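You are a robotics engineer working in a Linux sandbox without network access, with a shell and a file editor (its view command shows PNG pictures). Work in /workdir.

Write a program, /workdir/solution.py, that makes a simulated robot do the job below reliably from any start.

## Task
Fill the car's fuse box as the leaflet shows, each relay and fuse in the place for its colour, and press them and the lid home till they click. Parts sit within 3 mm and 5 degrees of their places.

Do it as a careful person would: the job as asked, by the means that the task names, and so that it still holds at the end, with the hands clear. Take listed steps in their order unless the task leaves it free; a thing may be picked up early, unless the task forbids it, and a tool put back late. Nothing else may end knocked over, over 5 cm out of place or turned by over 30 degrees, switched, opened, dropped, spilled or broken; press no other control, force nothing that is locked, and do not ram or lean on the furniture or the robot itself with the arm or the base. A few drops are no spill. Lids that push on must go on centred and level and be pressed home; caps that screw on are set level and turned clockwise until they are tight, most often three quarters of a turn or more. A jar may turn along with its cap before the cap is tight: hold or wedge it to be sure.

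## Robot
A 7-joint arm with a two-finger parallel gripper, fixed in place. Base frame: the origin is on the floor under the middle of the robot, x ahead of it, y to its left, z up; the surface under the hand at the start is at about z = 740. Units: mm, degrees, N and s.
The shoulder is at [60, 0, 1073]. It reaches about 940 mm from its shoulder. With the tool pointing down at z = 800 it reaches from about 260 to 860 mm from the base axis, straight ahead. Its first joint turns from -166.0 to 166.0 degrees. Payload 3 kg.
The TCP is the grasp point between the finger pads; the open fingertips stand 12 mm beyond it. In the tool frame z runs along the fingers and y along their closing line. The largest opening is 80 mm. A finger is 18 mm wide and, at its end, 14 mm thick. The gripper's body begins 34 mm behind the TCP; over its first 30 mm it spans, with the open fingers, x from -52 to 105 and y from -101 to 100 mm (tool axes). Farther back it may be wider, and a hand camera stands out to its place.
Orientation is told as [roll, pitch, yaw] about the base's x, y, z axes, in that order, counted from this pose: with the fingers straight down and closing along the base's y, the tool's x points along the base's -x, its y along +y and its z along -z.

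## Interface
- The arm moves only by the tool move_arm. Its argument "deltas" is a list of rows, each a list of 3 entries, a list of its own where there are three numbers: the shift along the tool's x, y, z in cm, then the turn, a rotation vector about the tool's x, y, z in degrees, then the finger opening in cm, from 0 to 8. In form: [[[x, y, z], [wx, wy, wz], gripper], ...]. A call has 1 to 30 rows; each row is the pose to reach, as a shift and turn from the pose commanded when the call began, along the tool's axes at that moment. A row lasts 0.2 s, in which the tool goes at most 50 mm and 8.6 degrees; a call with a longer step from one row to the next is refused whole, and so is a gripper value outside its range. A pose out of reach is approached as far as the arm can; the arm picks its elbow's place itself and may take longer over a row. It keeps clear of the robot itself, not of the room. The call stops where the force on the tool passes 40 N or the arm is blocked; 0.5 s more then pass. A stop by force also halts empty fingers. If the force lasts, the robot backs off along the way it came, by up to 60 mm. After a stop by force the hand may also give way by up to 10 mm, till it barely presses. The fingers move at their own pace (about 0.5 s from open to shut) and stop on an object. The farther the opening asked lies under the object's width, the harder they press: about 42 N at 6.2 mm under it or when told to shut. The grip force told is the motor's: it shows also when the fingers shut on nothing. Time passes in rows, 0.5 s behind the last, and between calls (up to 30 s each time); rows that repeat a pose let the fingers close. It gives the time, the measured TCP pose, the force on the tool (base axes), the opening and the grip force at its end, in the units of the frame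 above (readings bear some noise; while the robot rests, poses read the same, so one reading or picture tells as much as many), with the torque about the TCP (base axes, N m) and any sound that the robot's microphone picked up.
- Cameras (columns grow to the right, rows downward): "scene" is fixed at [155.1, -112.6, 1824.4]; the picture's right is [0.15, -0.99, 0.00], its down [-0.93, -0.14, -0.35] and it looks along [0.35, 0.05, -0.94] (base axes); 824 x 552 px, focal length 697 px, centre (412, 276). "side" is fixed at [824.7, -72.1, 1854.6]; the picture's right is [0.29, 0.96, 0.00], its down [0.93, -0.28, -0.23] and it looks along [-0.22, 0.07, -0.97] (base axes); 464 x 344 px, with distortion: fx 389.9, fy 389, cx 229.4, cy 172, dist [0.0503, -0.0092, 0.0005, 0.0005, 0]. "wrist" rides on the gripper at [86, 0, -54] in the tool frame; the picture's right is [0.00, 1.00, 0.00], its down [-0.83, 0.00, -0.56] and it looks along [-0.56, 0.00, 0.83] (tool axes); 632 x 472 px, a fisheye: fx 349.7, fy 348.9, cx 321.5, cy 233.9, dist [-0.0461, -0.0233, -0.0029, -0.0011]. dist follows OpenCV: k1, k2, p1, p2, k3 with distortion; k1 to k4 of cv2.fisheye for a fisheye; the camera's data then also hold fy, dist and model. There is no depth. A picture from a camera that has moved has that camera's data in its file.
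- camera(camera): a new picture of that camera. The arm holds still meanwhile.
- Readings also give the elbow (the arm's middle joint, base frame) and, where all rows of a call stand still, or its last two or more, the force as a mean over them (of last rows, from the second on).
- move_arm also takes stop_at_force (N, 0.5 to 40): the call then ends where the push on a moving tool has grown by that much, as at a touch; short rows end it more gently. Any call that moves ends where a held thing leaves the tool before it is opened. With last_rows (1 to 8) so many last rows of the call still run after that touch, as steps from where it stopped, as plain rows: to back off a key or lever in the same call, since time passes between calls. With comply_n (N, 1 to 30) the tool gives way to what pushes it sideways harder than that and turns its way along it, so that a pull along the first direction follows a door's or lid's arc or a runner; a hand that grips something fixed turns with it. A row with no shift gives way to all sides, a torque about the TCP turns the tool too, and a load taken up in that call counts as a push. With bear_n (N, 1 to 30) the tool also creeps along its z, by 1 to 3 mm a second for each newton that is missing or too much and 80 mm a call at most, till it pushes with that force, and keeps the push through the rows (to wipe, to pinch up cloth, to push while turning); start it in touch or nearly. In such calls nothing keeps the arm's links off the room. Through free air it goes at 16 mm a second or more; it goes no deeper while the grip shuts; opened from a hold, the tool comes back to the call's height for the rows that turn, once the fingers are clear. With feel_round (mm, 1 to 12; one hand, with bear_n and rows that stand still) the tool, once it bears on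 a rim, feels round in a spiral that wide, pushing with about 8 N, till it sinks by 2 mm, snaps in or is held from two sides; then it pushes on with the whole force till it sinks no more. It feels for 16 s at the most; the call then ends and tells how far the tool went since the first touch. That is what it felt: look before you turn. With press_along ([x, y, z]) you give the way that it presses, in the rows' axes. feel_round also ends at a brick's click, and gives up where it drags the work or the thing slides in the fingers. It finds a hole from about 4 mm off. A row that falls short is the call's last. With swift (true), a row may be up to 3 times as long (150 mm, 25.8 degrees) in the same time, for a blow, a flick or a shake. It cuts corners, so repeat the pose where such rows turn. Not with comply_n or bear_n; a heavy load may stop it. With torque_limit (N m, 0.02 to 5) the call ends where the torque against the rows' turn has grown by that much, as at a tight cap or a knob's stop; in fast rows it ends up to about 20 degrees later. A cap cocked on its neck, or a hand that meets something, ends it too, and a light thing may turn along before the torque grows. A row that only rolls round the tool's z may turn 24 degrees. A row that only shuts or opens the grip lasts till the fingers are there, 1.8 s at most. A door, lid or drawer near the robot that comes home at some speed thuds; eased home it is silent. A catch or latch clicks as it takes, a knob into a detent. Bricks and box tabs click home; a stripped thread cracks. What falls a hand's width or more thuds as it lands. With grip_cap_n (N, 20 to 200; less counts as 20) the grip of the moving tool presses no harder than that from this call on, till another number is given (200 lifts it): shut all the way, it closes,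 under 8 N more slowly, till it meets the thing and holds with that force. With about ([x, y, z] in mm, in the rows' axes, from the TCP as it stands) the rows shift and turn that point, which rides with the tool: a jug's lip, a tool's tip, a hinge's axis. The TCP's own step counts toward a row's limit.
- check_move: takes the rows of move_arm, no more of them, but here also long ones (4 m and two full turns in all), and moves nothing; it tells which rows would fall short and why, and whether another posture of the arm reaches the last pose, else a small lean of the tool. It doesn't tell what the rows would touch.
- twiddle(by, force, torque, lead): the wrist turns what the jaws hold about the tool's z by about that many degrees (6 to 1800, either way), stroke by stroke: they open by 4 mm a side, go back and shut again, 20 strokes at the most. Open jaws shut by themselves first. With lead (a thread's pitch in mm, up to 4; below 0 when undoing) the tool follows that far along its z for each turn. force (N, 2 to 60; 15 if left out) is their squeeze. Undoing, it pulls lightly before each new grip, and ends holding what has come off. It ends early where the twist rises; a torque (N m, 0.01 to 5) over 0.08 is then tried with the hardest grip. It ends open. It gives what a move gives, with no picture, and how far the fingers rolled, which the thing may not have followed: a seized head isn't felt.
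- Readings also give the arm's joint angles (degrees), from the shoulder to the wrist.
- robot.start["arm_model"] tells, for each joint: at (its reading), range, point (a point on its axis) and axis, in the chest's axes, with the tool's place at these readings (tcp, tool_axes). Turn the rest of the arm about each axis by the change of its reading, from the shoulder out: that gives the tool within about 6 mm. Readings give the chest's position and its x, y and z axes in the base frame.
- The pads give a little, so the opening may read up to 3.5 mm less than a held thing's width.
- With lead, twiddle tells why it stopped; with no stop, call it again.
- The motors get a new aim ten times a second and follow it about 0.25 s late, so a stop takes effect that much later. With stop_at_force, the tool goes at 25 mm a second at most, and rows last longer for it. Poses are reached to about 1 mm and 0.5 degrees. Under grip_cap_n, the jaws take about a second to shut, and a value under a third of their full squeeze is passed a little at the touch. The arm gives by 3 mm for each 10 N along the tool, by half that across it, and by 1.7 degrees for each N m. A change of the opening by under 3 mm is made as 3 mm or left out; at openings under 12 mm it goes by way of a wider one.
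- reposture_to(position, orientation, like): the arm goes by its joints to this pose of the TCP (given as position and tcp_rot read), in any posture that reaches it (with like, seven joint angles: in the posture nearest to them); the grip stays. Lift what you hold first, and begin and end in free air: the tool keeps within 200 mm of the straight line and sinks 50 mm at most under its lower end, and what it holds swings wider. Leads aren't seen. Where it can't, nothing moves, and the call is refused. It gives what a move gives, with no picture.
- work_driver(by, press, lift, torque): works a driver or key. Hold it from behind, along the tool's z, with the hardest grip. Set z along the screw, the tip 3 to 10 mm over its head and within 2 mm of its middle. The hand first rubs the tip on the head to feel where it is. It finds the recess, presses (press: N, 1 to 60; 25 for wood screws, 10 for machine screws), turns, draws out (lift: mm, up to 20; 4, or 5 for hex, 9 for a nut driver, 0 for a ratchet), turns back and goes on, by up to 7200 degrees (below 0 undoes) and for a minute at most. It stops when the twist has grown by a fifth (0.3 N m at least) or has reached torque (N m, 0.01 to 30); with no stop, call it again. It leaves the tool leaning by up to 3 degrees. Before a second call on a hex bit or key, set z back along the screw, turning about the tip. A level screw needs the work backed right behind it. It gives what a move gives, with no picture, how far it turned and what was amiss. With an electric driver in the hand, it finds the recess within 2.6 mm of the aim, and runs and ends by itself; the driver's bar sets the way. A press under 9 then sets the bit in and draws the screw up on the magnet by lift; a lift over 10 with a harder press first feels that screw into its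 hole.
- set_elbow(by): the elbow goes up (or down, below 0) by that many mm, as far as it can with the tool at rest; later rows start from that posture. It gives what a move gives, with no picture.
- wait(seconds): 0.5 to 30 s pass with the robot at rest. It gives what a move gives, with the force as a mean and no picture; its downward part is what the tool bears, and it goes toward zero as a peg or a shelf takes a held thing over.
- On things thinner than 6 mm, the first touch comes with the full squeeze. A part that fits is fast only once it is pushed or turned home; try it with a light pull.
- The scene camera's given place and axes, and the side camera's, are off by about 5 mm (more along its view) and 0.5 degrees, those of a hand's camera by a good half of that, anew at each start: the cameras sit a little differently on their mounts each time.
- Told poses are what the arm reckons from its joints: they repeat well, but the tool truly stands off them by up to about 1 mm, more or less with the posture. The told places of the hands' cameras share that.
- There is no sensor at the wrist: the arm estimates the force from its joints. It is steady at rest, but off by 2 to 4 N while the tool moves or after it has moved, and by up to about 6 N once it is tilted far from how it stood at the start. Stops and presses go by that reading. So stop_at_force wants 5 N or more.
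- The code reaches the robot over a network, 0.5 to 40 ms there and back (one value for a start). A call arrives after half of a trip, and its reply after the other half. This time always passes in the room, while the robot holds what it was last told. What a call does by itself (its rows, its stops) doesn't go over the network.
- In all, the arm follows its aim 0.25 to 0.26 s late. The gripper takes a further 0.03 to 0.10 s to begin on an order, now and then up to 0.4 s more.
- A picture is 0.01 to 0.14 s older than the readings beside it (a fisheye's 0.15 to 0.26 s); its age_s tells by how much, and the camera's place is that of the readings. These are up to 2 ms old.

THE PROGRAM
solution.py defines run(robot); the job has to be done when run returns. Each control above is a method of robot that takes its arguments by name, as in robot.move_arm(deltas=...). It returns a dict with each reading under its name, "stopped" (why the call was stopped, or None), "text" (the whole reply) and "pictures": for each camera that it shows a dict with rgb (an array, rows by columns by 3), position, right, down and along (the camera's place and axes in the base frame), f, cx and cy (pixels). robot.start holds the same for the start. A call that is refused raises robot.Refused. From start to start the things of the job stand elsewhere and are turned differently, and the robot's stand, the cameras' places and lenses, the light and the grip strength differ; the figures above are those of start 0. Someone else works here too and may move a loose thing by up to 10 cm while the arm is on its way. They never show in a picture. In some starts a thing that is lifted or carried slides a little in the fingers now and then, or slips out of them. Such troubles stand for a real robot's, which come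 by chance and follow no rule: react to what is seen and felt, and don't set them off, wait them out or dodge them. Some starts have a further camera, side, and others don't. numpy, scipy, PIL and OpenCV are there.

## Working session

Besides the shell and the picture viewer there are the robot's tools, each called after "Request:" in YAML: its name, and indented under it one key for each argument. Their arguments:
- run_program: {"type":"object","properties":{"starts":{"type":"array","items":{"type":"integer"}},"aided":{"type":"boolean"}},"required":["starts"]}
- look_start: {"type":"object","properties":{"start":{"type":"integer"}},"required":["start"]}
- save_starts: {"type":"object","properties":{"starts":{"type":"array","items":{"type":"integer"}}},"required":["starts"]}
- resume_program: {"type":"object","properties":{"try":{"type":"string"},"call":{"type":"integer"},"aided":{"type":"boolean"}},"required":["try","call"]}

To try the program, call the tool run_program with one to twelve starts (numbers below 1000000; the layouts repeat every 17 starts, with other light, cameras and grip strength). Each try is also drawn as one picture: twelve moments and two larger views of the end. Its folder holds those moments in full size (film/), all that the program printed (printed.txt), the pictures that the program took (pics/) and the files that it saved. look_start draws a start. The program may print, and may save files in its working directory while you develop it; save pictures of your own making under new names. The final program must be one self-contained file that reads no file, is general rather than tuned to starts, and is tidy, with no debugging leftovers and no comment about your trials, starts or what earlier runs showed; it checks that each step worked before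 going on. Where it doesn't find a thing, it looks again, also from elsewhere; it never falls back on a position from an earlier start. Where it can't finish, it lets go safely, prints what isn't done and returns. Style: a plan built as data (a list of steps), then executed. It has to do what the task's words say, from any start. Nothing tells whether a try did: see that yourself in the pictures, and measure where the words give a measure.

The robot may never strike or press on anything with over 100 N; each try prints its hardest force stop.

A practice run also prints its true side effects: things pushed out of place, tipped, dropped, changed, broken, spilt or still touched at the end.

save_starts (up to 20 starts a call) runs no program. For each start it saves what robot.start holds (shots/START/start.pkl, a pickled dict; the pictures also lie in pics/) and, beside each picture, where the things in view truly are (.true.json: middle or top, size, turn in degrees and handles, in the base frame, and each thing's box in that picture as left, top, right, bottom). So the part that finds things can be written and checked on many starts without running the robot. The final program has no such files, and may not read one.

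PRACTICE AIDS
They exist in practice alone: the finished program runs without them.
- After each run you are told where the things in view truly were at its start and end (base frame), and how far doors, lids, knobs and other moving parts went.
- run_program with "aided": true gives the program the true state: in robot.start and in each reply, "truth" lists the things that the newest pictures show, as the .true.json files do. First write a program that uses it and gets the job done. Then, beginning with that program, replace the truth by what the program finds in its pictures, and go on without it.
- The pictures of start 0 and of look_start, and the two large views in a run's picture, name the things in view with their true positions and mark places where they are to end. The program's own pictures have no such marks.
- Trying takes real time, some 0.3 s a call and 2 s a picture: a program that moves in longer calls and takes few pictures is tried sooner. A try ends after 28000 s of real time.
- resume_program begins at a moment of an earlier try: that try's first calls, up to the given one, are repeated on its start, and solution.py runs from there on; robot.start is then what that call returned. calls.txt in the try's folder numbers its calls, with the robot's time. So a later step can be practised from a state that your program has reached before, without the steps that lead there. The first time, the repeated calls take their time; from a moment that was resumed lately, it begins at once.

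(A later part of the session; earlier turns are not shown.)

```bash
cd /workdir; sed -n 700,1200p solution.py
```

```text
    return height


def at_slot(part, things):
    slots = np.vstack([thing.pose.apply(thing.shape.holes) for thing in things])
    return norm((slots - part.pose.p)[:, :2]).min() < 7


def jam_depth(part, things):
    """How deep an upright part has a pin in a crack of a stand, outside of its slots; None if it has not."""
    pins = part.pose.apply(corners(*part.kind.prongs))
    floor, upright = ground(pins, things), part.pose.R[2, 2]
    depth = np.max(np.where(floor > TABLE + 15, floor - pins[:, 2], -np.inf))
    jammed = upright > 0.85 and depth > 2.5 or part.kind is FUSE and upright > 0.95 and depth > -2.5
    return depth if jammed and not at_slot(part, things) else None


class Patch:
    """The surroundings of a spot in one picture, as maps of edge directions and of colour borders."""

    def __init__(self, view, spot, colour, wood, obstacles):
        along = unit(spot - view.camera.p)
        right = unit(np.cross(view.camera.R[:, 1], along))
        self.camera = Pose(view.camera.p, np.stack([right, np.cross(along, right), along], axis=1))
        distance = norm(spot - view.camera.p)
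        self.focal = distance / PATCH_PIXEL
        steps = (np.arange(PATCH) - (PATCH - 1) / 2) * PATCH_PIXEL
        points = spot + np.dstack(np.meshgrid(steps, steps)) @ self.camera.R[:, :2].T
        pixels = view.project(points)
        clear = sample(view.clear, pixels) > 0
        for thing in obstacles:
            hidden = thing.hides(points[::4, ::4] - 14 * along, view.camera.p)
            clear &= ~np.repeat(np.repeat(hidden, 4, axis=0), 4, axis=1)
        self.share = clear[44:-44, 44:-44].mean()
        self.weight = min(1.0, 300 / distance)
        rgb = cv2.GaussianBlur(sample(view.smooth, pixels), (0, 0), 0.8)
        logs = np.log(rgb + 25)
        gx, gy = (cv2.Sobel(logs, -1, dx, 1 - dx, scale=1 / 8) for dx in (1, 0))
        xx, yy, xy = dot(gx, gx), dot(gy, gy), dot(gx, gy)
        energy = xx + yy
        peak = 0.5 * energy + 0.5 * cv2.dilate(energy, np.ones((5, 5))) + 0.035 ** 2
        self.like = likeness(tones(rgb, wood, PATCH), colour)
        like = cv2.GaussianBlur(np.minimum(1, 1.5 * self.like), (0, 0), 1.0)
        borders = [cv2.Sobel(like, -1, dx, 1 - dx, scale=3 / 8) for dx in (1, 0)]
        sharp = (np.dstack([(xx - yy) / peak, 2 * xy / peak] + borders) * clear[..., None]).astype(np.float32)
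        self.maps = {0: sharp, 1: 1.4 * cv2.GaussianBlur(sharp, (0, 0), 1.5),
                     2: 2.2 * cv2.GaussianBlur(sharp, (0, 0), 3.2)}

    def tint(self, points):
        seen = self.camera.inverse().apply(points)
        return sample(self.like, self.focal * seen[:, :2] / seen[:, 2:] + (PATCH - 1) / 2).mean()

    def score(self, kind, poses, blur):
        """Length of the part's edges, in mm, that the picture bears out for each pose."""
        seen = self.camera.inverse() @ poses
        eye = unit(-np.einsum("hij,hi->hj", seen.R, seen.p))
        axes = seen.R[:, :2] - seen.p[:, :2, None] / seen.p[:, 2, None, None] * seen.R[:, 2:]
        length = np.hypot(axes[:, 0], axes[:, 1]) + 1e-6
        nx, ny = -axes[:, 1] / length, axes[:, 0] / length
        doubled = np.stack([nx * nx - ny * ny, 2 * nx * ny], axis=-1) * length[..., None]

        points, weights = [], []
        for axis, side_a, side_b in product(range(3), (-1, 1), (-1, 1)):
            a, b = (axis + 1) % 3, (axis + 2) % 3
            middle = np.zeros(3)
            middle[a], middle[b] = side_a * kind.look[a], side_b * kind.look[b]
            points += [middle + share * kind.half[axis] * np.eye(3)[axis] for share in (-0.75, -0.25, 0.25, 0.75)]
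            front_a, front_b = side_a * eye[:, a] > 0, side_b * eye[:, b] > 0
            rim, ridge = front_a ^ front_b, np.minimum(side_a * eye[:, a], side_b * eye[:, b]) > 0.15
            inward = -np.sign((axes[:, 0] @ middle) * nx[:, axis] + (axes[:, 1] @ middle) * ny[:, axis])
            border = np.stack([nx[:, axis], ny[:, axis]], axis=-1) * (inward * rim * length[:, axis])[:, None]
            weights.append(np.hstack([doubled[:, axis] * (rim + 0.5 * ridge)[:, None], border]) * kind.half[axis] / 2)
        pins, pin_axes, pin_lengths = (np.array(column) for column in zip(*kind.pins))
        local = np.vstack([np.vstack([points, pins]).T, np.ones(len(points) + len(pins))]).astype(np.float32)
        matrices = np.concatenate([seen.R, seen.p[..., None]], axis=2).astype(np.float32)
        q = (matrices.reshape(-1, 4) @ local).reshape(len(eye), 3, -1)
        depth = np.float32(self.focal) / q[:, 2]
        values = cv2.remap(self.maps[blur], q[:, 0] * depth + np.float32((PATCH - 1) / 2),
                           q[:, 1] * depth + np.float32((PATCH - 1) / 2), cv2.INTER_LINEAR)
        body = np.einsum("hekc,ehc->h", values[:, :48].reshape(-1, 12, 4, 4), np.float32(weights))
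        run = (-kind.half[2] - pins[:, 2]) / np.where(np.abs(eye[:, 2:]) < 1e-3, 1e-3, eye[:, 2:])
        shown = ((np.abs(pins[:, 0] + run * eye[:, :1]) > kind.half[0])
                 | (np.abs(pins[:, 1] + run * eye[:, 1:2]) > kind.half[1]))
        prongs = dot(values[:, 48:, :2], doubled[:, pin_axes]) * shown * np.abs(eye[:, :1]) ** 0.5
        return body + prongs @ pin_lengths * min(1.0, 18 / len(pins))


class PartSearch:
    """Searches the pictures for the pose of one part near a spot."""

    def __init__(self, kind, colour, spot, views, wood, things):
        self.kind, self.colour, self.spot, self.wood = kind, colour, spot, wood
        self.things = [thing for thing in things if norm((thing.pose.p - spot)[:2]) < thing.shape.radius + 70]
        self.slots = [thing.pose @ Pose(hole + kind.tip * UP, np.eye(3)) for thing in self.things
                      for hole in thing.shape.holes if norm((thing.pose.apply(hole) - spot)[:2]) < 18]
        usable = [view for view in views if view.shows(spot)]
        usable.sort(key=lambda view: norm(view.camera.p - spot))
        self.views, self.patches = [], []
        for view in usable:
            if len(self.views) < 6 and (patch := Patch(view, spot, colour, wood, self.things)).share > 0.6:
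                self.views.append(view)
                self.patches.append(patch)

    def evidence(self, poses, blur=0):
        total = sum(patch.weight * patch.score(self.kind, poses, blur) for patch in self.patches)
        return total / sum(patch.weight for patch in self.patches)

    def hover(self, poses):
        """How far each pose is above resting on the ground; upright pins may be down in a slot."""
        points = poses.apply(self.kind.corners)
        hover = np.min(points[..., 2] - ground(points, self.things), axis=-1)
        pins, holders = points[..., -8:, :], [thing for thing in self.things if len(thing.shape.holes)]
        slotted = ground(pins, holders).max(axis=-1) > TABLE + 20
        return np.where(slotted & (poses.R[..., 2, 2] > 0.95) & (hover < 0), np.minimum(0, hover + 18), hover)

    def score(self, poses, blur=0):
        hover = self.hover(poses)
        return (self.evidence(poses, blur) - 4 * np.clip(-hover - 1.5, 0, 6) - 3 * np.clip(hover - 1.5, 0, 8)
                - 10 * (poses.R[:, 2, 2] < -0.9))

    def guesses(self, count):
        """Random poses of the part at rest, most of them on a broad face."""
        faces = np.array([turn("y", 90), turn("x", 90), np.eye(3), turn("x", 180)])
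        lean = RANDOM.normal(size=(count, 3)) * [1, 1, 0] * RANDOM.choice([0, 10, 25], (count, 1))
        R = (turn("z", RANDOM.uniform(0, 360, count)) @ spin(lean)
             @ faces[RANDOM.choice(4, count, p=[0.7, 0.15, 0.1, 0.05])])
        poses = Pose(self.spot + RANDOM.normal(size=(count, 3)) * [3, 3, 0], R)
        poses.p[:, 2] = TABLE
        poses = poses.shifted(-self.hover(poses)[:, None] * UP)
        for k, slot in enumerate(self.slots):
            poses.p[k], poses.R[k] = slot.p, slot.R
        return poses

    def climb(self, poses, blur, rounds, spread, tries=12):
        return climb(lambda trials: self.score(trials, blur), poses, rounds, spread, 3.5, tries)

    def polish(self, pose):
        """Fit the edges closely, with the fit's quality; a part that seems to be level is taken to be so."""
        pose, quality = fit_shape(self.kind.shape, pose, self.views, ANYHOW, (2, 1.2), self.things)
        upward = np.argmax(np.abs(pose.R[2]))
        tilt = np.cross(pose.R[:, upward] * np.sign(pose.R[2, upward]), UP)
        if norm(tilt) < 0.2:
            flat = Pose(pose.p, spin(np.degrees(np.arcsin(norm(tilt))) * unit(tilt)) @ pose.R)
            drop = self.hover(flat)
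            freedom = ON_TABLE + [0, 0, 2.0 if flat.R[2, 2] > 0.9 else 0.3, 0, 0, 0]
            flat, flat_quality = fit_shape(self.kind.shape, flat.shifted(-drop * UP), self.views, freedom,
                                           (2, 1.2), self.things)
            if abs(drop) < 3.5 and flat_quality > 0.92 * quality:
                return flat, flat_quality
        return pose, quality

    def rate(self, pose, quality):
        """From 0 to about 0.75: how well outline, edges and colour bear out the part at rest in this pose."""
        inner = pose.apply(0.55 * corners(-self.kind.half, self.kind.half))
        tint = np.mean([patch.tint(inner) for patch in self.patches])
        outline = self.evidence(pose[None])[0] / self.kind.outline
        resting = np.interp(self.hover(pose[None])[0], [-8, -3, 3, 10], [0, 1, 1, 0.7])
        return (0.4 * outline + 0.6 * quality) * min(1.0, 0.3 + 2 * tint) * resting

    def anyhow(self):
        """The likeliest pose among all that the part can take here."""
        poses = self.guesses(3000)
        poses = self.climb(poses[np.argsort(-self.score(poses, 2))[:50]], 2, 4, 2.0)
        poses = self.climb(poses[:16], 1, 5, 1.3)[:6]
        poses = Pose(np.vstack([poses.p, np.repeat(poses.p[:1], len(QUARTER_TURNS), axis=0)]),
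                     np.vstack([poses.R, poses.R[0] @ QUARTER_TURNS]))
        return self.climb(self.climb(poses, 1, 4, 1.2)[:8], 0, 6, 0.7, tries=20)[0]

    def best(self):
        """The likeliest pose and its rating."""
        if not self.views:
            return None, 0.0
        rough = self.anyhow()
        pose, quality = self.polish(rough)
        return pose, self.rate(rough, quality)

    def track(self, expected):
        """The pose in close pictures, where shadows hide colours, and the quality of its fit."""
        if not self.views:
            return expected, 0.0
        nearby = self.climb(self.climb(expected[None][[0] * 4], 1, 3, 1.0), 0, 5, 0.7)[0]
        fits = [self.polish(pose) for pose in (expected, nearby, self.anyhow())]
        poses = stack([pose for pose, _ in fits])
        merit = (self.score(poses) / self.kind.outline + [quality for _, quality in fits]) + [0.06, 0.04, 0]
        return fits[np.argmax(merit)]


# ---------------------------------------------------------------- finding things on the table

class Grid:
    """Square cells over a part of the table."""

    def __init__(self, middle, radius, cell):
        self.cell = cell
        steps = np.arange(-radius, radius + cell / 2, cell)
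        self.origin = np.array(middle[:2]) - radius
        self.places = np.dstack(np.meshgrid(steps + middle[0], steps + middle[1]))

    def at(self, z):
        return np.dstack([self.places, np.full(self.places.shape[:2], z)])

    def cells(self, points):
        return (points[..., :2] - self.origin) / self.cell

    def picture(self, view, z):
        """The picture laid out on the level z, and how much weight each of its cells deserves."""
        points = self.at(z)
        pixels, offset = view.project(points), view.camera.p - points
        return sample(view.smooth, pixels), sample(view.clear, pixels) * np.float32(offset[..., 2] / norm(offset) ** 3)

    def footprint(self, thing, margin):
        local = thing.pose.inverse().apply(self.at(thing.pose.p[2]))[..., :2]
        return np.any([np.all((local > low[:2] - margin) & (local < high[:2] + margin), axis=-1)
                       for low, high in thing.shape.blocks], axis=0)


def peaks(scores, count, spacing):
    """Rows and columns of the highest local maxima."""
    rows, columns = np.nonzero((scores == ndimage.maximum_filter(scores, spacing)) & (scores > 0))
    order = np.argsort(-scores[rows, columns])[:count]
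    return list(zip(rows[order], columns[order]))


def edge_field(grid, views, z, faint=0.08):
    """Edge directions on the level z as complex numbers of twice their angle."""
    total, weights = 0, 1e-9
    for view in views:
        rgb, weight = grid.picture(view, z)
        weight = cv2.erode(weight, np.ones((3, 3)))
        gx, gy = (cv2.Sobel(np.log(rgb + 25), -1, dx, 1 - dx, scale=1 / 8) for dx in (1, 0))
        xx, yy, xy = dot(gx, gx), dot(gy, gy), dot(gx, gy)
        total, weights = total + weight * (yy - xx - 2j * xy) / (xx + yy + faint ** 2), weights + weight
    return np.complex64(total / (weights + 0.15 * np.max(weights)))


def colour_map(grid, views, z, wood, colours):
    """For each colour, how much each cell looks like it on the level z, over all the pictures."""
    totals, weights = {colour: 0 for colour in colours}, 1e-12
    for view in views:
        rgb, weight = grid.picture(view, z)
        tone, weight = tones(rgb, wood, 41), np.sqrt(weight)
        totals = {colour: total + weight * likeness(tone, colour) for colour, total in totals.items()}
        weights = weights + weight
    return {colour: total / weights for colour, total in totals.items()}


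def search_shape(shape, views, middle, radius, others=(), wood=None, around=None):
    """The pose of a large thing whose middle is within radius of this place, and the quality of the fit."""
    top = LID_HEIGHT if shape is LID else shape.points[:, 2].max()
    outline = (shape.points[:, 2] > top - 0.5) & (shape.tangents[:, 2] == 0)
    points, tangents = shape.points[outline], shape.tangents[outline]
    grid = Grid(middle, radius + 140, 3.5)
    field = ndimage.gaussian_filter(edge_field(grid, views, TABLE + top + 6 * (shape is LID)), 0.7)
    size = [fft.next_fast_len(n) for n in field.shape]
    spectrum = fft.fft2(field, size)
    best, best_yaw = np.zeros(field.shape), np.zeros(field.shape)
    for yaw in np.arange(0, 180 if shape in (LID, FUSE_STAND) else 360, 3.0):
        columns, rows = np.rint(points @ turn("z", yaw)[:2].T / grid.cell).astype(int).T
        template = np.zeros(size, np.complex64)
        np.add.at(template, (rows, columns), np.exp(2j * np.radians(heading(tangents) + yaw)))
        scores = fft.ifft2(spectrum * np.conj(fft.fft2(template))).real[:field.shape[0], :field.shape[1]]
        best_yaw[scores > best] = yaw
        best = np.maximum(best, scores)
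    best[norm(grid.places - middle[:2]) > radius] = 0
    if shape is LID:
        best *= ndimage.uniform_filter(colour_map(grid, views, TABLE + top + 15, wood, ["black"])["black"], 3)
        best[around.inside(grid.at(TABLE)) < 10] = 0
    for thing in others:
        if shape is not LID or thing.shape is not RELAY_STAND:
            best[grid.footprint(thing, 20)] = 0
    found, freedom = [], ANYHOW if shape is LID else ON_TABLE
    for cell in peaks(best, 4, 5):
        for flip, lift in product((0, 180) if shape is BOX else (0,), (0, 8) if shape is LID else (0,)):
            guess = flat_pose(*grid.places[cell], best_yaw[cell] + flip, TABLE + lift)
            found.append(fit_shape(shape, guess, views, freedom, (8, 5, 3, 2, 1.5), others))
    return max(found, key=lambda fit: fit[1], default=(None, 0.0))


def search_leaning_lid(last, views, things, relief):
    """The pose of a lid that has fallen near this pose and may lean on anything, and the quality of the fit."""
    views = sorted((view for view in views if view.shows(last.p)), key=lambda view: norm(view.camera.p - last.p))[:7]
    if len(views) < 2:
        return None, 0.0
    grid, levels = Grid(last.p, 240, 2.5), TABLE + np.arange(10, 150, 2.5)
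    edges = np.array([edge_field(grid, views, z, faint=0.05) for z in levels])
    rim = (LID.points[:, 2] == LID_HEIGHT) & (np.abs(LID.points[:, :2]).max(axis=1) > 35)
    ridge = LID.points[:, 2] == HANDLE[1][2]
    chosen = np.concatenate([np.flatnonzero(rim)[::4], np.flatnonzero(ridge)])

    def score(poses):
        points, tangents = poses.apply(LID.points[chosen]), LID.tangents[chosen] @ np.swapaxes(poses.R, 1, 2)
        cells = np.dstack([(points[..., 2] - levels[0]) / grid.cell, grid.cells(points)[..., ::-1]])
        found = volume[tuple(np.clip(np.rint(cells), 0, np.subtract(volume.shape, 1)).astype(int).T)].T
        return np.sum(found * (tangents[..., 0] - 1j * tangents[..., 1]) ** 2, axis=1).real

    def scatter(*sizes):
        return RANDOM.normal(size=(50000, 3)) * [1, 1, 0] * RANDOM.choice(sizes, (50000, 1))

    R = spin(scatter(3, 10, 20)) @ turn("z", RANDOM.normal(last.yaw, 12, 50000))
    poses = Pose(last.p + scatter(10, 35) - 30 * R[:, :, 2], R)
    shell = poses.apply(LID.points[::9])
    poses = poses.shifted(-relief.gap(shell, cv2.erode(relief.tight, np.ones((9, 9))))[:, None] * UP)
    for blur, count in ((2, 300), (1, 60)):
        volume = ndimage.gaussian_filter(edges, blur)
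        poses = climb(score, poses[np.argsort(-score(poses))[:count]], 9, 2.2 * blur, 0.7)
    distinct = [k for k in range(60) if np.all(norm(poses.p[:k] - poses.p[k]) > 6)]
    return max((fit_shape(LID, poses[k], views, ANYHOW, (4, 3, 2, 1.5), things) for k in distinct[:5]),
               key=lambda fit: fit[1])


def wood_colour(views, middle):
    """The colour of the table top, which fills most of the surroundings of this place."""
    grid = Grid(middle, 330, 20)
    pictures = [grid.picture(view, TABLE) for view in views]
    return np.median(np.vstack([rgb[weight > 0] for rgb, weight in pictures]), axis=0)


class Surroundings:
    """The table's outline and the height of whatever stands on it besides the things of the job."""

    def __init__(self, views, wood, things):
        self.grid = grid = Grid(things[0].pose.p, 800, 4.0)
        bare, blue, seen = (np.zeros(grid.places.shape[:2]) for _ in range(3))
        for view in views:
            rgb, weight = grid.picture(view, TABLE)
            chroma, brightness = tones(rgb, wood, 201)
            shade = (chroma[..., 0] - chroma[..., 1]) / 2
            tint = chroma[..., 0] + 0.6 * chroma[..., 1]
            weight = np.sqrt(weight)
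            bare += weight * (np.abs(tint) < 0.065) * (shade > -0.075) * (shade < 0.16) * (brightness > -0.8)
            blue += weight * (shade < -0.27)
            seen += weight
        free = ndimage.binary_opening(bare > 0.3 * seen, iterations=2)
        for thing in things:
            free |= grid.footprint(thing, 30 if thing.shape is LID else 14)
        labels, _ = ndimage.label(free)
        free = labels == np.bincount(labels[free]).argmax()
        (x, y), sides, yaw = cv2.minAreaRect(np.float32(grid.places[free]))
        quarter = np.argmax([dot(level(yaw + 90 * k + 90), [x, y, 0] - SHOULDER) - sides[1 - k % 2] / 2
                             for k in range(4)])
        self.table, self.half = flat_pose(x, y, yaw + 90 * quarter), np.roll(sides, quarter) / 2
        self.outward = level(self.table.yaw + np.array([0, 90, 180]))
        before = self.table.inverse().apply(grid.at(TABLE))[..., 1] < 40 - self.half[1]
        self.taken = ndimage.binary_opening(~free & ~before, ndimage.generate_binary_structure(2, 2), iterations=6)
        self.taken = ndimage.binary_dilation(self.taken, iterations=5, mask=~free & ~before)
        inward = ndimage.distance_transform_edt(self.taken) * grid.cell
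        in_front = [grid.cells(grid.at(TABLE) - k * grid.cell * self.outward[1]) for k in range(18)]
        depth = np.cumprod(sample(np.float32(self.taken), np.array(in_front)), axis=0).sum(axis=0) * grid.cell
        cloth = ndimage.binary_opening(blue > 0.5 * seen, iterations=7)
        near_cloth = ndimage.distance_transform_edt(~cloth) * grid.cell < 90
        self.heights = np.float32(self.taken * np.where(near_cloth, np.minimum(120, 18 + 1.3 * inward),
                                                        np.minimum(290, 20 + 4 * np.maximum(inward, depth))))

    def height(self, points):
        return TABLE + sample(self.heights, self.grid.cells(points))

    def inside(self, points):
        """How far these points are within the table's edge."""
        return np.min(self.half - np.abs(self.table.inverse().apply(points)[..., :2]), axis=-1)

    def wall_gaps(self, points):
        """How far each set of points is from the walls, which may stand at any edge but the robot's."""
        return self.half[[0, 1, 0]] - np.max((points - self.table.p) @ self.outward.T, axis=-2)

    def off_walls(self, points):
        return self.wall_gaps(points).min(axis=-1)


def colour_spots(colours, views, middle, radius, wood, things, around):
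    """For each colour the places where a part of it may be, the likeliest first."""
    grid = Grid(middle, radius, 3.0)
    floor = ground(grid.at(TABLE), things)
    allowed = (around.height(grid.at(TABLE)) < TABLE + 35) & (around.inside(grid.at(TABLE)) > 12)
    dark = np.any([grid.footprint(thing, 0) for thing in things if thing.shape in (BOX, LID)], axis=0)
    found = {colour: [] for colour in colours}
    for z in TABLE + np.array([11, 34, 57, 79]):
        resting = allowed & (z > floor) & (z < floor + 28)
        for colour, likely in colour_map(grid, views, z, wood, colours).items():
            contrast = (ndimage.uniform_filter(likely, 5) - 0.9 * ndimage.uniform_filter(likely, 19)) * resting
            if colour == "black":
                contrast[dark] *= 0.3
            found[colour] += [(contrast[cell], np.append(grid.places[cell], z)) for cell in peaks(contrast, 16, 7)]
    slots = [(0.15, slot) for thing in things if thing.shape is RELAY_STAND
             for slot in thing.pose.apply(thing.shape.holes + RELAY.tip * UP) if norm((slot - middle)[:2]) < radius]
    spots = {colour: [] for colour in colours}
    for colour, chosen in spots.items():
        for contrast, spot in sorted(found[colour] + slots * (colour in ("white", "black")), key=lambda s: -s[0]):
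            if contrast > 0.06 and all(norm(spot - other) > 17 for other in chosen):
                chosen.append(spot)
    return spots


def find_parts(wanted, known, views, middle, radius, wood, things, around, barren):
    """Give the wanted parts the poses of the best fits in the pictures that no known part accounts for."""
    spots = colour_spots({part.colour for part in wanted}, views, middle, radius, wood, things, around)
    sites, chosen = [], {}
    for rank, colour in product(range(22), spots):
        settled = [chosen[part] for part in wanted if part in chosen and chosen[part].score > SURE]
        if rank >= len(spots[colour]) or all(part in chosen and chosen[part] in settled
                                             for part in wanted if part.colour == colour):
            continue
        spot = spots[colour][rank]
        if any(norm(spot - part.pose.p) < 15 for part in known + settled):
            continue
        for kind in {part.kind for part in wanted if part.colour == colour}:
            fit = Part(kind, colour, *PartSearch(kind, colour, spot, views, wood, things).best())
            fit.score *= np.interp(around.height(spot[None])[0] - TABLE, [0, 20], [1, 0.8])
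            fit.score *= 0.85 ** sum(name == fit.name and norm(spot - place) < 20 for name, place in barren)
            if fit.score > DOUBTFUL and all(norm(fit.pose.p - part.pose.p) > 12 for part in known):
                site = next((site for site in sites if norm(site[0].pose.p - fit.pose.p) < 16), None)
                sites.append([fit]) if site is None else site.append(fit)
        table = [[max(site, key=lambda fit: fit.score * (fit.name == part.name)) for site in sites] for part in wanted]
        scores = np.array([[fit.score * (fit.name == part.name) for fit in row] for part, row in zip(wanted, table)])
        chosen = {wanted[i]: table[i][j] for i, j in zip(*optimize.linear_sum_assignment(-scores)) if scores[i, j]}
    for part, fit in chosen.items():
        part.pose, part.score, part.lost = fit.pose, fit.score, False


# ---------------------------------------------------------------- room for the hand

def surface(low, high, step):
    """Points all over the faces of a block."""
    axes = [np.linspace(a, b, int(np.ceil((b - a) / step)) + 1) for a, b in zip(low, high)]
    points = np.stack(np.meshgrid(*axes), axis=-1).reshape(-1, 3)
    return points[np.any((points == low) | (points == high), axis=1)]


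FINGER = np.vstack([surface(*shape, step) for shape, step in zip(hand_blocks(0)[3:6], (3.6, 7, 8))])
BODY = np.vstack([surface(*block((64, 202, 30), z=-64), 10.5), surface(*block((64, 202, 40), z=-104), 22),
                  surface(*block((73, 80, 60), x=68.5, z=-109), 13), surface(*block((21, 70, 60), x=-42.5, z=-106), 14),
                  surface(*block((104, 104, 70), z=-174), 26), surface(*block((124, 124, 110), z=-284), 40)])
WRIST = surface(np.full(3, -70.0), np.full(3, 70.0), 47)
PAD = np.stack(np.meshgrid(np.linspace(-8, 8, 9), [0.0], np.linspace(-4.5, 11.5, 17)), axis=-1).reshape(-1, 3)


def upward(R):
    """The steepest way out from between the pads of a hand so turned."""
    return unit(UP - R[..., 1] * R[..., 2:, 1])


class Relief:
    """The height of the things on the table, each widened by a margin in millimetres."""

    def __init__(self, around, items, margins=(1, 4, 14)):
        self.around = around
        self.origin = around.grid.origin
        heights = np.full((1601, 1601), TABLE, np.float32)
        for pose, (low, high) in [(item.pose, shape) for item in items for shape in item.blocks]:
            spread = pose.apply(corners(low, high))[:, :2] - self.origin
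            (x0, y0), (x1, y1) = np.clip([spread.min(axis=0), spread.max(axis=0) + 2], 0, 1600).astype(int)
            columns, rows = np.meshgrid(np.arange(x0, x1), np.arange(y0, y1))
            above = np.dstack([columns + self.origin[0], rows + self.origin[1], np.full(rows.shape, 2000.0)])
            top = 2000 - entry(pose.inverse().apply(above), -pose.R[2], low, high)
            heights[y0:y1, x0:x1] = np.maximum(heights[y0:y1, x0:x1], top)
        self.tight, self.easy, self.wide = (cv2.dilate(heights, np.ones((2 * m + 1,) * 2, np.uint8)) for m in margins)

    def under(self, points, heights):
        cells = np.clip(np.rint(points[..., :2] - self.origin), 0, 1600).astype(np.int32)
        return heights[cells[..., 1], cells[..., 0]]

    def spacing(self, points):
        """How far these points are from the nearest thing on the table."""
        grid = self.around.grid
        taken = (self.under(grid.places, self.easy) > TABLE) | self.around.taken
        return sample(np.float32(ndimage.distance_transform_edt(~taken) * grid.cell), grid.cells(points))

    @staticmethod
    def fingers(hands, opening):
        spread = np.asarray(opening)[..., None, None] / 2 * hands.R[..., None, :, 1]
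        return np.concatenate([hands.apply(FINGER) + spread, hands.apply(FINGER * [1, -1, 1]) - spread], axis=-2)

    @staticmethod
    def body(hands):
        return np.concatenate([hands.apply(BODY), posture(hands).wrist[..., None, :] + WRIST], axis=-2)

    def gap(self, points, heights):
        """The least height of each set of points over the things."""
        return np.min(points[..., 2] - self.under(points, heights), axis=-1)

    def clutter_gap(self, points):
        """The least height of each set of points over the table and what else stands on it."""
        return np.min(points[..., 2] - self.around.height(points), axis=-1)

    def bulk(self, hands, opening, load):
        """Points all over the hands; load is points of a held thing in the tool frame."""
        return np.concatenate([self.fingers(hands, opening), self.body(hands), hands.apply(load)], axis=-2)

    def room(self, points):
        """How far each set of points could sink with a wide berth to everything."""
        return np.minimum(self.gap(points, self.wide), self.clutter_gap(points))

    def airy(self, hands, opening, load):
        """Which hands are well clear of everything."""
        points = self.bulk(hands, opening, load)
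        return (self.room(points) > 12) & (self.around.off_walls(points) > 30)


def choices(**options):
    """Every combination of the options, as one array for each."""
    return [grid.ravel() for grid in np.meshgrid(*(np.array(v, float) for v in options.values()), indexing="ij")]
```

```bash
cd /workdir; sed -n 1200,1640p solution.py
```

```text
def cheapest(costs, judge, batch=200, limit=8000):
    """The best result of judge, which can only add to these costs; tries the cheap entries first."""
    order, best_cost, best = np.argsort(costs)[:limit], np.inf, None
    for start in range(0, len(order), batch):
        index = order[start:start + batch]
        index = index[costs[index] < best_cost]
        if not len(index):
            break
        extra, result = judge(index)
        k = np.argmin(costs[index] + extra)
        if costs[index[k]] + extra[k] < best_cost:
            best_cost = costs[index[k]] + extra[k]
            best = result(k, best_cost)
    return best


# ---------------------------------------------------------------- choosing grasps and places

@dataclass
class Grasp:
    """A hand pose with the openings before and after closing."""
    hand: Pose
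    opening: float
    width: float
    cost: float
    force: float = FIRM


def shunned(hands, failures, radius=12.0):
    """A cost for hand poses like those that have failed before."""
    cost = np.zeros(len(hands.p))
    for failed in failures:
        alike = np.abs(dot(hands.R[..., 1], failed.R[:, 1])) * dot(hands.R[..., 2], failed.R[:, 2])
        cost += 1.5 * np.exp(-(1 - alike) / 0.03 - (norm(hands.p - failed.p) / radius) ** 2)
    return cost


def crowding(relief, hands, opening):
    """A cost for hands that come close to things; infinite where they would touch."""
    fingers, body = relief.fingers(hands, opening), relief.body(hands)
    gap = relief.gap(fingers, relief.tight)
    free = (gap > 0.3) & (relief.gap(body, relief.easy) > 1.8) & (relief.around.off_walls(body) > 15)
    cost = (0.1 * np.clip(1.8 - gap, 0, 2) + 0.6 * (relief.gap(fingers, relief.easy) < 0.3)
            + 0.08 * np.clip(6 - relief.gap(body, relief.wide), 0, 6)
            + 0.06 * np.maximum(0, -relief.clutter_gap(fingers)) + 0.1 * np.maximum(0, 4 - relief.clutter_gap(body)))
    return np.where(free, cost, np.inf)


def pad_contact(hands, part_pose, axis, low, high):
    """The area over which the poorer of the two pads meets a block's faces across this axis."""
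    local = part_pose.inverse() @ hands
    pads, closing = local.apply(PAD), local.R[:, None, :, 1]
    others = np.arange(3) != axis
    areas = []
    for face in (low[axis], high[axis]):
        hits = (pads + closing * ((face - pads[..., axis]) / closing[..., axis])[..., None])[..., others]
        areas.append(2.0 * np.all((hits > low[others]) & (hits < high[others]), axis=-1).sum(axis=1))
    return np.minimum(*areas)


def plan_head_grasp(part, relief, seats, failures=()):
    """A grasp from which the part can go straight into one of its seats (its two ways round)."""
    kind = part.kind
    flip, pitch, across, rise, gap = choices(flip=(0, 180), pitch=np.arange(-24, 25, 6), across=np.arange(-10, 11),
                                             rise=(2.5,), gap=(5, 3))
    R = hand_turn(flip, pitch)
    overhang = 12 * np.cos(np.radians(pitch)) + 9 * np.abs(np.sin(np.radians(pitch)))
    depth = np.minimum(4.0, kind.seat + kind.half[2] - BOX_TOP - overhang - rise)
    grips = Pose(np.stack([across, 0 * across, kind.half[2] - depth], axis=1), R)
    hands = part.pose @ grips
    contact = pad_contact(hands, part.pose, 1, -kind.half, kind.half)
    seated = np.min([strain(seat @ grips) + 0.5 * ((seat @ grips).R[:, :, 0] @ seats[0].R[:, 0] < 0) for seat in seats],
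                    axis=0)
    costs = (0.02 * np.abs(pitch) + 0.03 * np.abs(across) + 0.3 * (gap < 4) + 40 / np.maximum(contact, 1)
             + strain(hands) + seated + shunned(hands, failures) + np.where(contact < 45, np.inf, 0))
    width = 2 * kind.half[1]

    def judge(index):
        opening = width + 2 * gap[index]
        shut = relief.gap(relief.fingers(hands[index], width), relief.tight) > 0.3
        return (np.where(shut, crowding(relief, hands[index], opening), np.inf),
                lambda k, cost: Grasp(hands[index[k]], opening[k], width, cost))

    return cheapest(costs, judge)


def laying_cost(turns):
    """How hard it is to set parts down on a broad face or on the pins, given their turns in the tool frame."""
    def tilt(normals, pitch, either_side):
        cosines = normals @ hand_turn(0 * pitch, pitch)[:, 2].T
        return np.degrees(np.arccos(np.clip((np.abs(cosines) if either_side else cosines).max(axis=-1), 0, 1)))

    return np.minimum(np.interp(tilt(turns[..., 0], np.arange(-30, 51, 5), True), [0, 10, 42, 50], [0, 0, 0.8, 2.5]),
                      np.interp(tilt(turns[..., 2], np.arange(-30, 76, 5), False), [0, 15, 25], [0.9, 1.5, 2.5]))


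def plan_lift(part, relief, failures=()):
    """Any grasp from above that takes the part up."""
    kind, pose = part.kind, part.pose
    axis, side, skew, pitch, roll, along, gap = choices(
        axis=[k for k in range(3) if abs(pose.R[2, k]) < 0.75], side=(-1, 1), skew=np.arange(-40, 41, 10),
        pitch=(0, -10, 10, -20, 20, -30, 30, 42), roll=(0, -6, 6, -12, 12, -20, 20),
        along=(0, -4, 4, -8, 8), gap=(5, 2.5))
    axis = axis.astype(int)
    closing = pose.R.T[axis] * side[:, None]
    slope = np.degrees(np.arcsin(closing[:, 2]))
    R = hand_turn(heading(closing) - 90 + skew, pitch, roll)
    outline = pose.apply(kind.corners)
    spans = R[:, :, 1] @ (outline - pose.p).T
    width = spans.max(axis=1) - spans.min(axis=1)
    hands = Pose(pose.p + R[:, :, 1] * (spans.max(axis=1) - width / 2)[:, None] - 8 * R[:, :, 2]
                 + along[:, None] * np.cross(upward(R), R[:, :, 1]), R)
    head_to_pins = (1.0 if kind is FUSE else 3.0) + 1.5 * part.slips
    force = np.where(axis == 2, GENTLE, FIRM)
    costs = (np.array([0.4, 0.0, head_to_pins])[axis] + 0.03 * np.abs(skew) + 0.012 * np.abs(pitch) + 0.4 * (gap < 4)
             + 0.01 * np.abs(roll) + 0.05 * np.abs(roll - slope) + np.where(axis == 2, 0.2, 0.05) * np.abs(along)
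             + laying_cost(np.swapaxes(R, 1, 2) @ pose.R) + strain(hands) + shunned(hands, failures))

    def judge(index):
        trial, opening = hands[index], width[index] + 2 * gap[index]
        trial = trial.shifted(upward(trial.R) * ((outline[:, 2].min() + 12 - trial.p[:, 2]))[:, None])
        for _ in range(2):
            lack = np.max([0.8 - relief.gap(relief.fingers(trial, opening), relief.tight),
                           0.8 - relief.gap(relief.fingers(trial, width[index]), relief.tight),
                           2.2 - relief.gap(relief.body(trial), relief.easy)], axis=0)
            trial = trial.shifted(upward(trial.R) * (np.maximum(lack, 0) / upward(trial.R)[:, 2])[:, None])
        contact = np.zeros(len(index))
        for k in set(axis[index]):
            same = axis[index] == k
            contact[same] = pad_contact(trial[same], pose, k, -kind.half, kind.half)
            if k == 2:
                pins = pad_contact(trial[same], pose, k, kind.prongs[0] - [2.5, 0, 0], kind.prongs[1] + [2.5, 0, 0])
                contact[same] = np.minimum(contact[same], np.where(pins > 60, 2 * pins, 0))
        extra = np.interp(contact, [30, 60, 120], [2.5, 0.9, 0]) + crowding(relief, trial, opening) + strain(trial)
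        return (np.where(contact < 30, np.inf, extra),
                lambda k, cost: Grasp(trial[k], opening[k], width[index[k]], cost, float(force[index[k]])))

    return cheapest(costs, judge)


@dataclass
class Drag:
    """Shut fingers on top of a part, and the shift that draws it into the open."""
    hand: Pose
    shift: np.ndarray
    cost: float


def grasp_costs(part, places, relief):
    """Roughly how hard the part would be to take if it lay on the table at these places, turned as it is."""
    axis = 1 if abs(part.pose.R[2, 1]) < 0.75 else 0
    place, flip, pitch = choices(place=range(len(places)), flip=(-90, 90), pitch=(0, -20, 20))
    hands = Pose(places[place.astype(int)] * [1, 1, 0] + (TABLE + 16) * UP,
                 hand_turn(heading(part.pose.R[:, axis]) + flip, pitch))
    costs = crowding(relief, hands, 2 * part.kind.half[axis] + 10) + strain(hands) + 0.012 * np.abs(pitch)
    return costs.reshape(len(places), -1).min(axis=1)


def plan_drag(part, relief, failures=()):
    """A way to slide a part that the fingers cannot get round to where they can."""
    kind, pose = part.kind, part.pose
    bearing, length = choices(bearing=np.arange(0, 360, 10), length=(20, 35, 50, 70, 95))
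    shifts = length[:, None] * level(bearing)
    cores = [(np.minimum(low + 2, (low + high) / 2), np.maximum(high - 2, (low + high) / 2))
             for low, high in part.blocks]
    outline = pose.apply(np.vstack([surface(low, high, 7) for low, high in cores]))
    swept = outline + shifts[:, None, None] * np.linspace(0.1, 1, 10)[:, None, None]
    blocked = np.mean(relief.under(swept, relief.tight) > swept[..., 2] + 1, axis=-1).max(axis=-1)
    leaning = np.abs(pose.R[2]).max() < 0.99
    rubbing = leaning * length * np.any(relief.under(swept, relief.tight) > TABLE, axis=-1).mean(axis=-1)
    smothered = np.mean(relief.around.height(swept[:, 3:]) > TABLE + 1, axis=(1, 2))
    ends = pose.p + shifts
    way_costs = (np.interp(relief.spacing(ends), [12, 25, 42], [3, 0.8, 0]) + np.interp(reach(ends), [770, 860], [0, 1])
                 + 40 * blocked + 6 * smothered + 0.006 * length + 0.03 * rubbing
                 + 0.5 * np.minimum(grasp_costs(part, ends, relief), 3)
                 + np.where((relief.around.inside(ends) > 45) & (rubbing < 36), 0, np.inf))
    way, yaw, pitch, roll = choices(way=np.argsort(way_costs)[:24], yaw=np.arange(0, 360, 15),
                                    pitch=(0, -12, 12, -22, 22, -32, 32), roll=(0, -8, 8))
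    way, R = way.astype(int), hand_turn(yaw, pitch, roll)
    tips = corners(*block((18, 28, 0), z=12)) @ np.swapaxes(R, 1, 2)
    weights = np.exp(-(tips[..., 2:] - tips[..., 2:].min(axis=1, keepdims=True)))
    top = pose.p + kind.half[np.argmax(np.abs(pose.R[2]))] / np.abs(pose.R[2]).max() * UP
    hands = Pose(top - (tips * weights).sum(axis=1) / weights.sum(axis=1), R)
    costs = (1.4 + way_costs[way] + 0.012 * np.abs(pitch) + 0.04 * np.abs(roll) + strain(hands)
             + strain(hands.shifted(shifts[way])) + shunned(hands, failures))

    def judge(index):
        extra = np.max([crowding(relief, hands[index].shifted(share * shifts[way[index]]), 0.0)
                        for share in np.linspace(0, 1, 5)], axis=0)
        return extra, lambda k, cost: Drag(hands[index[k]], shifts[way[index[k]]], cost)

    return cheapest(costs, judge, batch=100, limit=3000)


@dataclass
class Pry:
    """A grasp with the fingertips on a stand, and the fingertip's edge and the turn that the hand rocks by."""
    hand: Pose
    opening: float
    fulcrum: np.ndarray
    rock: np.ndarray
    depth: float
    cost: float


def plan_pry(part, relief, things):
    """If the part is jammed, a way to lever it out while a fingertip holds the stand down."""
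    if (depth := jam_depth(part, things)) is None:
        return None
    top = ground(part.pose.apply(corners(*part.kind.prongs)), things).max()
    width, plans = 2 * part.kind.half[1], []
    for flip, side in product((0, 180), (-90, 90)):
        hand = Pose(np.append(part.pose.p[:2], top + 12), hand_turn(part.pose.yaw + flip))
        way = level(part.pose.yaw + side)
        fulcrum, rock = hand.p - 12 * UP + (width / 2 + 14) * way, 26 * np.cross(UP, way)
        stroke = hand.rocked(fulcrum, np.outer((0, 0.5, 1), rock)).shifted(3 * UP)
        cost = np.max(crowding(relief, stroke, width + np.array([10, 0, 0])) + strain(stroke))
        if abs(ground(fulcrum, things) - top) < 1 and np.isfinite(cost):
            plans.append(Pry(hand, width + 10, fulcrum, rock, depth, 4 + cost))
    return min(plans, key=lambda plan: plan.cost, default=None)


def plan_seating(kind, held, width, seats, relief):
    """Which of its two ways round the held part can be pushed home in, if any."""
    hands = stack(seats) @ held.inverse()
    steady = (abs(width + 0.8 - 2 * kind.half[1]) < 1.2 and abs(held.R[1, 1]) > 0.99 and held.R[2, 2] < -0.85)
    fingers, body = relief.fingers(hands, width + 5), relief.body(hands)
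    free = ((relief.gap(fingers, relief.tight) > -0.8) & (relief.gap(body, relief.easy) > 1)
            & (relief.clutter_gap(body) > 0))
    costs = np.where(free & steady, strain(hands) + 0.5 * (hands.R[:, :, 0] @ seats[0].R[:, 0] < 0), np.inf)
    return int(np.argmin(costs)) if np.isfinite(costs.min()) else None


def plan_lid_grasp(lid, relief, failures=()):
    """A grasp across the lid's handle."""
    flip, pitch, roll, along = choices(flip=(0, 180), pitch=(0, -8, 8, -16, 16, -24, 24, -32, 32),
                                       roll=(0, -5, 5, -10, 10), along=(0, -9, 9, -18, 18))
    R = hand_turn(flip, pitch, roll)
    width, opening = 13.7, 30.0
    lowest = np.min(relief.fingers(Pose(np.zeros((len(R), 3)), R), opening)[..., 2], axis=1)
    hands = lid.pose @ Pose(np.stack([along, 0 * along, LID_HEIGHT + 2.5 - lowest], axis=1), R)
    costs = 0.03 * np.abs(pitch) + 0.2 * np.abs(roll) + 0.04 * np.abs(along) + strain(hands) + shunned(hands, failures)
    return cheapest(costs, lambda index: (crowding(relief, hands[index], opening),
                                          lambda k, cost: Grasp(hands[index[k]], opening, width, cost)))


def berths(kind):
    """Poses, in the lid's frame, of a part that lies on the lid with its head near an edge."""
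    inset = 13 + kind.half[2]
    places = [(side * (95.5 - inset), y, 90 - 90 * side) for side in (1, -1) for y in (0, -30, 30)]
    places += [(x, side * (58.5 - inset), 90 * side) for side in (1, -1) for x in (-62, 62)]
    return stack([Pose(np.array([x, y, LID_HEIGHT + kind.half[0]]), turn("z", yaw) @ turn("y", 90))
                  for x, y, yaw in places])


def end_on(rests):
    """Nearly level hands that take lying parts by the head."""
    return Pose(rests.p + 10 * rests.R[..., 2] + 8 * UP, hand_turn(heading(rests.R[..., 2]), 78.0))


def berth_costs(rests, relief, failures=()):
    """How hard it is to reach the heads of parts that lie like this."""
    hands = end_on(rests)
    costs = shunned(hands, failures, 25)
    for swing in (-10, 0, 10):
        swung = Pose(hands.p, turn("z", swing) @ hands.R)
        body = relief.body(swung)
        room = np.min([relief.gap(body, relief.easy), relief.clutter_gap(body),
                       relief.around.off_walls(body) - 60], axis=0)
        costs = costs + np.minimum(strain(swung) + 3.0 * (room < 4), 3.0 if swing else np.inf) / (2 if swing else 1)
    return costs


def plan_lay(kind, held, width, rests, rest_costs, relief):
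    """The hand pose that sets a held part down at one of the rests: on a broad face, on its pins or else on edge."""
    sides = np.vstack([turn("z", np.array([0, 180])), turn("y", -90) @ turn("z", np.array([90, 270])),
                       turn("z", np.array([90, 270]))])
    slants = (0, -8, 8, -16, 16, -25, 25, -40, 40)
    rest, side, tip, tilt = choices(rest=range(len(rest_costs)), side=range(6), tip=slants, tilt=slants)
    rest, side = rest.astype(int), side.astype(int)
    lying = Pose(rests.p[rest], rests.R[rest] @ turn("z", tip) @ turn("y", tilt) @ sides[side])
    hands = lying @ held.inverse()
    floor = rests.p[rest, 2] - kind.half[0]
    lowest = np.min(lying.apply(kind.corners)[..., 2], axis=1)
    hands = hands.shifted((floor + 0.6 - lowest)[:, None] * UP)
    costs = (rest_costs[rest] + np.array([0.0, 1.5, 5.0])[side // 2] + 0.03 * np.abs(tip)
             + np.where(side // 2 == 1, 0.13, 0.04) * np.abs(tilt) + strain(hands)
             + np.where(hands.R[:, 2, 2] < -0.1, 0, np.inf))
    opening = width + 9

    def judge(index):
        trial = hands[index]
        drop = np.max([0.6 - relief.gap(relief.fingers(trial, opening), relief.easy),
                       2.5 - relief.gap(relief.body(trial), relief.easy), np.zeros(len(index))], axis=0)
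        trial = trial.shifted(drop[:, None] * UP)
        return (np.where(drop < 10, 0.25 * drop + crowding(relief, trial, opening), np.inf),
                lambda k, cost: Grasp(trial[k], opening, width, cost))

    return cheapest(costs, judge)


def plan_free_spot(near, relief, opening, failures):
    """An upright hand with its fingertips just above a bare part of the table."""
    r, bearing = choices(r=np.arange(320, 641, 20), bearing=azimuth(near) + np.arange(-75, 76, 3))
    places = SHOULDER + r[:, None] * level(bearing)
    places[:, 2] = TABLE + 14
    hands = Pose(places, hand_turn(bearing))
    bare = np.minimum(relief.spacing(places), relief.around.inside(places) - 40)
    costs = np.interp(bare, [20, 60, 110], [6, 1.5, 0]) + 0.002 * norm(places - near) + shunned(hands, failures, 60)
    return cheapest(costs + strain(hands),
                    lambda index: (crowding(relief, hands[index], opening), lambda k, cost: hands[index[k]]), batch=40)


def plan_station(box, parts, relief, held, failures=()):
    """The hand pose that sets the held lid down where it can serve as a rest for turning parts."""
    around = relief.around
    r, bearing, yaw = choices(r=np.arange(280, 661, 20), bearing=azimuth(box.pose.p) + np.arange(-75, 76, 3),
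                              yaw=np.arange(0, 180, 15))
    places = SHOULDER + r[:, None] * level(bearing)
    places[:, 2] = TABLE
    lids = Pose(places, turn("z", yaw))
    outline = lids.apply(surface(*block((191, 117, 0)), 30))
    spacing = relief.spacing(outline).min(axis=1)
    margin = around.inside(outline).min(axis=1)
    costs = (np.interp(spacing, [12, 30, 60], [3, 1, 0]) + np.interp(margin, [8, 25, 45], [3, 0.7, 0])
             + 0.004 * np.abs(wrap(bearing - azimuth(box.pose.p))) + np.where((spacing < 12) | (margin < 8), np.inf, 0)
             + np.interp(r, [300, 380], [1, 0]))
    hands = stack([lids @ Pose(np.zeros(3), turn("z", flip)) @ held.inverse() for flip in (0, 180)])
    strains = strain(hands)
    flips = np.argmin(strains, axis=0)
    hands = hands[flips, np.arange(len(flips))]
    costs += strains.min(axis=0) + shunned(hands, failures, 80)
    for part in parts:
        costs += np.interp(norm(outline - part.pose.p).min(axis=1), [30, 70, 125], [2, 0.5, 0])
    ends = berths(FUSE)[[0, 3]]

    def judge(index):
        extra = np.array([berth_costs(lids[index] @ ends[k], relief) for k in range(2)])
        return extra.min(axis=0) + 0.05 * np.minimum(extra.max(axis=0), 6), lambda k, cost: hands[index[k]]

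    return cheapest(costs, judge, batch=60)


def plan_view(target, start, relief, opening, load, things, taken, height, failures):
    """A hand pose that shows the target well, from another side than the cameras that have taken it."""
    yaw, pitch, slant, rise = choices(yaw=azimuth(target) + np.arange(-105, 196, 20), pitch=(0, -15, 15),
                                      slant=(12, 25, 40), rise=(height, 1.3 * height, 1.7 * height))
    eyes = target + rise[:, None] * (UP - np.tan(np.radians(slant))[:, None] * level(yaw))
    R = hand_turn(yaw, pitch)
    hands = Pose(eyes - R @ CAMERA_ON_HAND, R)
    swing = wrap(yaw, azimuth(target) + 45) - wrap(hand_angles(start.R)[0], azimuth(start.p) + 45)
    costs = (0.02 * np.abs(slant + pitch - 28) + 0.01 * np.abs(pitch) + 0.015 * np.abs(slant - 25)
             + 1.5 * (rise / height - 1) + 0.003 * np.abs(swing) + strain(hands) + shunned(hands, failures, 40)
             + np.where((slant + pitch > 3) & (slant + pitch < 45), 0, np.inf))
    for eye in taken:
        costs += 2.0 * np.exp(-(norm(unit(eyes - target) - unit(eye - target)) / 0.5) ** 2)

    def judge(index):
        hidden = [any(thing.hides(target[None], eye)[0] for thing in things) for eye in eyes[index]]
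        return (np.where(relief.airy(hands[index], opening, load), 3.0 * np.array(hidden), np.inf),
                lambda k, cost: hands[index[k]])

    return cheapest(costs, judge, batch=40)


def plan_backdrop(hand, spot, relief, opening, load):
    """A pose near this one in which the hand's camera sees nothing but the table behind a spot of the tool frame."""
    x, y, yaw = choices(x=np.arange(-300, 301, 20), y=np.arange(-300, 301, 20), yaw=(0, -30, 30, -60, 60))
    hands = Pose(hand.p + np.stack([x, y, 0 * x], axis=1), turn("z", yaw) @ hand.R)
    eyes, targets = hands.apply([CAMERA_ON_HAND]), hands.apply(spot + np.array([[0, 0, -14], [0, 0, 5], [0, 0, 27]]))
    behind = eyes + (targets - eyes) * (eyes[..., 2:] - TABLE) / np.maximum(eyes[..., 2:] - targets[..., 2:], 10)
    bare = np.minimum(relief.spacing(behind), relief.around.inside(behind)).min(axis=1)
    costs = 0.004 * np.hypot(x, y) + 0.006 * np.abs(yaw) + np.interp(bare, [0, 40, 65], [4, 0.6, 0]) + strain(hands)
    return cheapest(costs, lambda index: (np.where(relief.airy(hands[index], opening, load), 0, np.inf),
                                          lambda k, cost: hands[index[k]]), batch=40)


# ---------------------------------------------------------------- keeping track of the table

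SURVEY = ((480, (-28, 0, 28)), (680, (36, 12, -12, -36)), (400, (-55, -25, 25, 55)))


class Scene:
    """What is known of the things on the table, and the moves that only serve to see them."""

    def __init__(self, arm, parts):
        self.arm = arm
        self.parts = parts
        self.seated = {}
        self.things = {}
        self.mount = Pose(np.zeros(3), np.eye(3))
        self.wood = self.around = None
        self.held = self.in_hand = None
        self.failures = []
        self.barren = []
        self.berth = 14.0
        self.asides = cycle((0, 40, -40))

    @property
    def box(self):
        return self.things["box"]

    @property
    def lid(self):
        return self.things["lid"]

    @property
    def standing(self):
        return [thing for thing in self.things.values() if thing is not self.held]

    @property
    def supports(self):
        """Whatever a loose part may lie on or hide behind."""
        return self.standing + [Thing(part.name, part.kind.body, self.box.pose @ seat)
                                for part, seat in self.seated.items()]

    @property
    def loose(self):
        return [part for part in self.parts if part not in self.seated and part is not self.held]

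    def relief(self, without=None):
        for part, seat in self.seated.items():
            part.pose = self.box.pose @ seat
        return Relief(self.around, [item for item in list(self.things.values()) + self.parts
                                    if item not in (without, self.held) and item.pose is not None])

    def load(self):
        """Points of the held thing in the tool frame."""
        if self.held is None:
            return np.zeros((0, 3))
        return self.in_hand.apply(np.vstack([surface(low, high, 20) for low, high in self.held.blocks]))

    def move(self, poses, **options):
        if not self.arm.follow(poses, **options):
            raise Setback(f"the arm stopped on its way ({self.arm.reading['stopped'] or 'out of reach'})")
        if self.held is not None and self.arm.width < 5:
            raise Setback(f"the {self.held.name} has slipped out")

    @contextmanager
```

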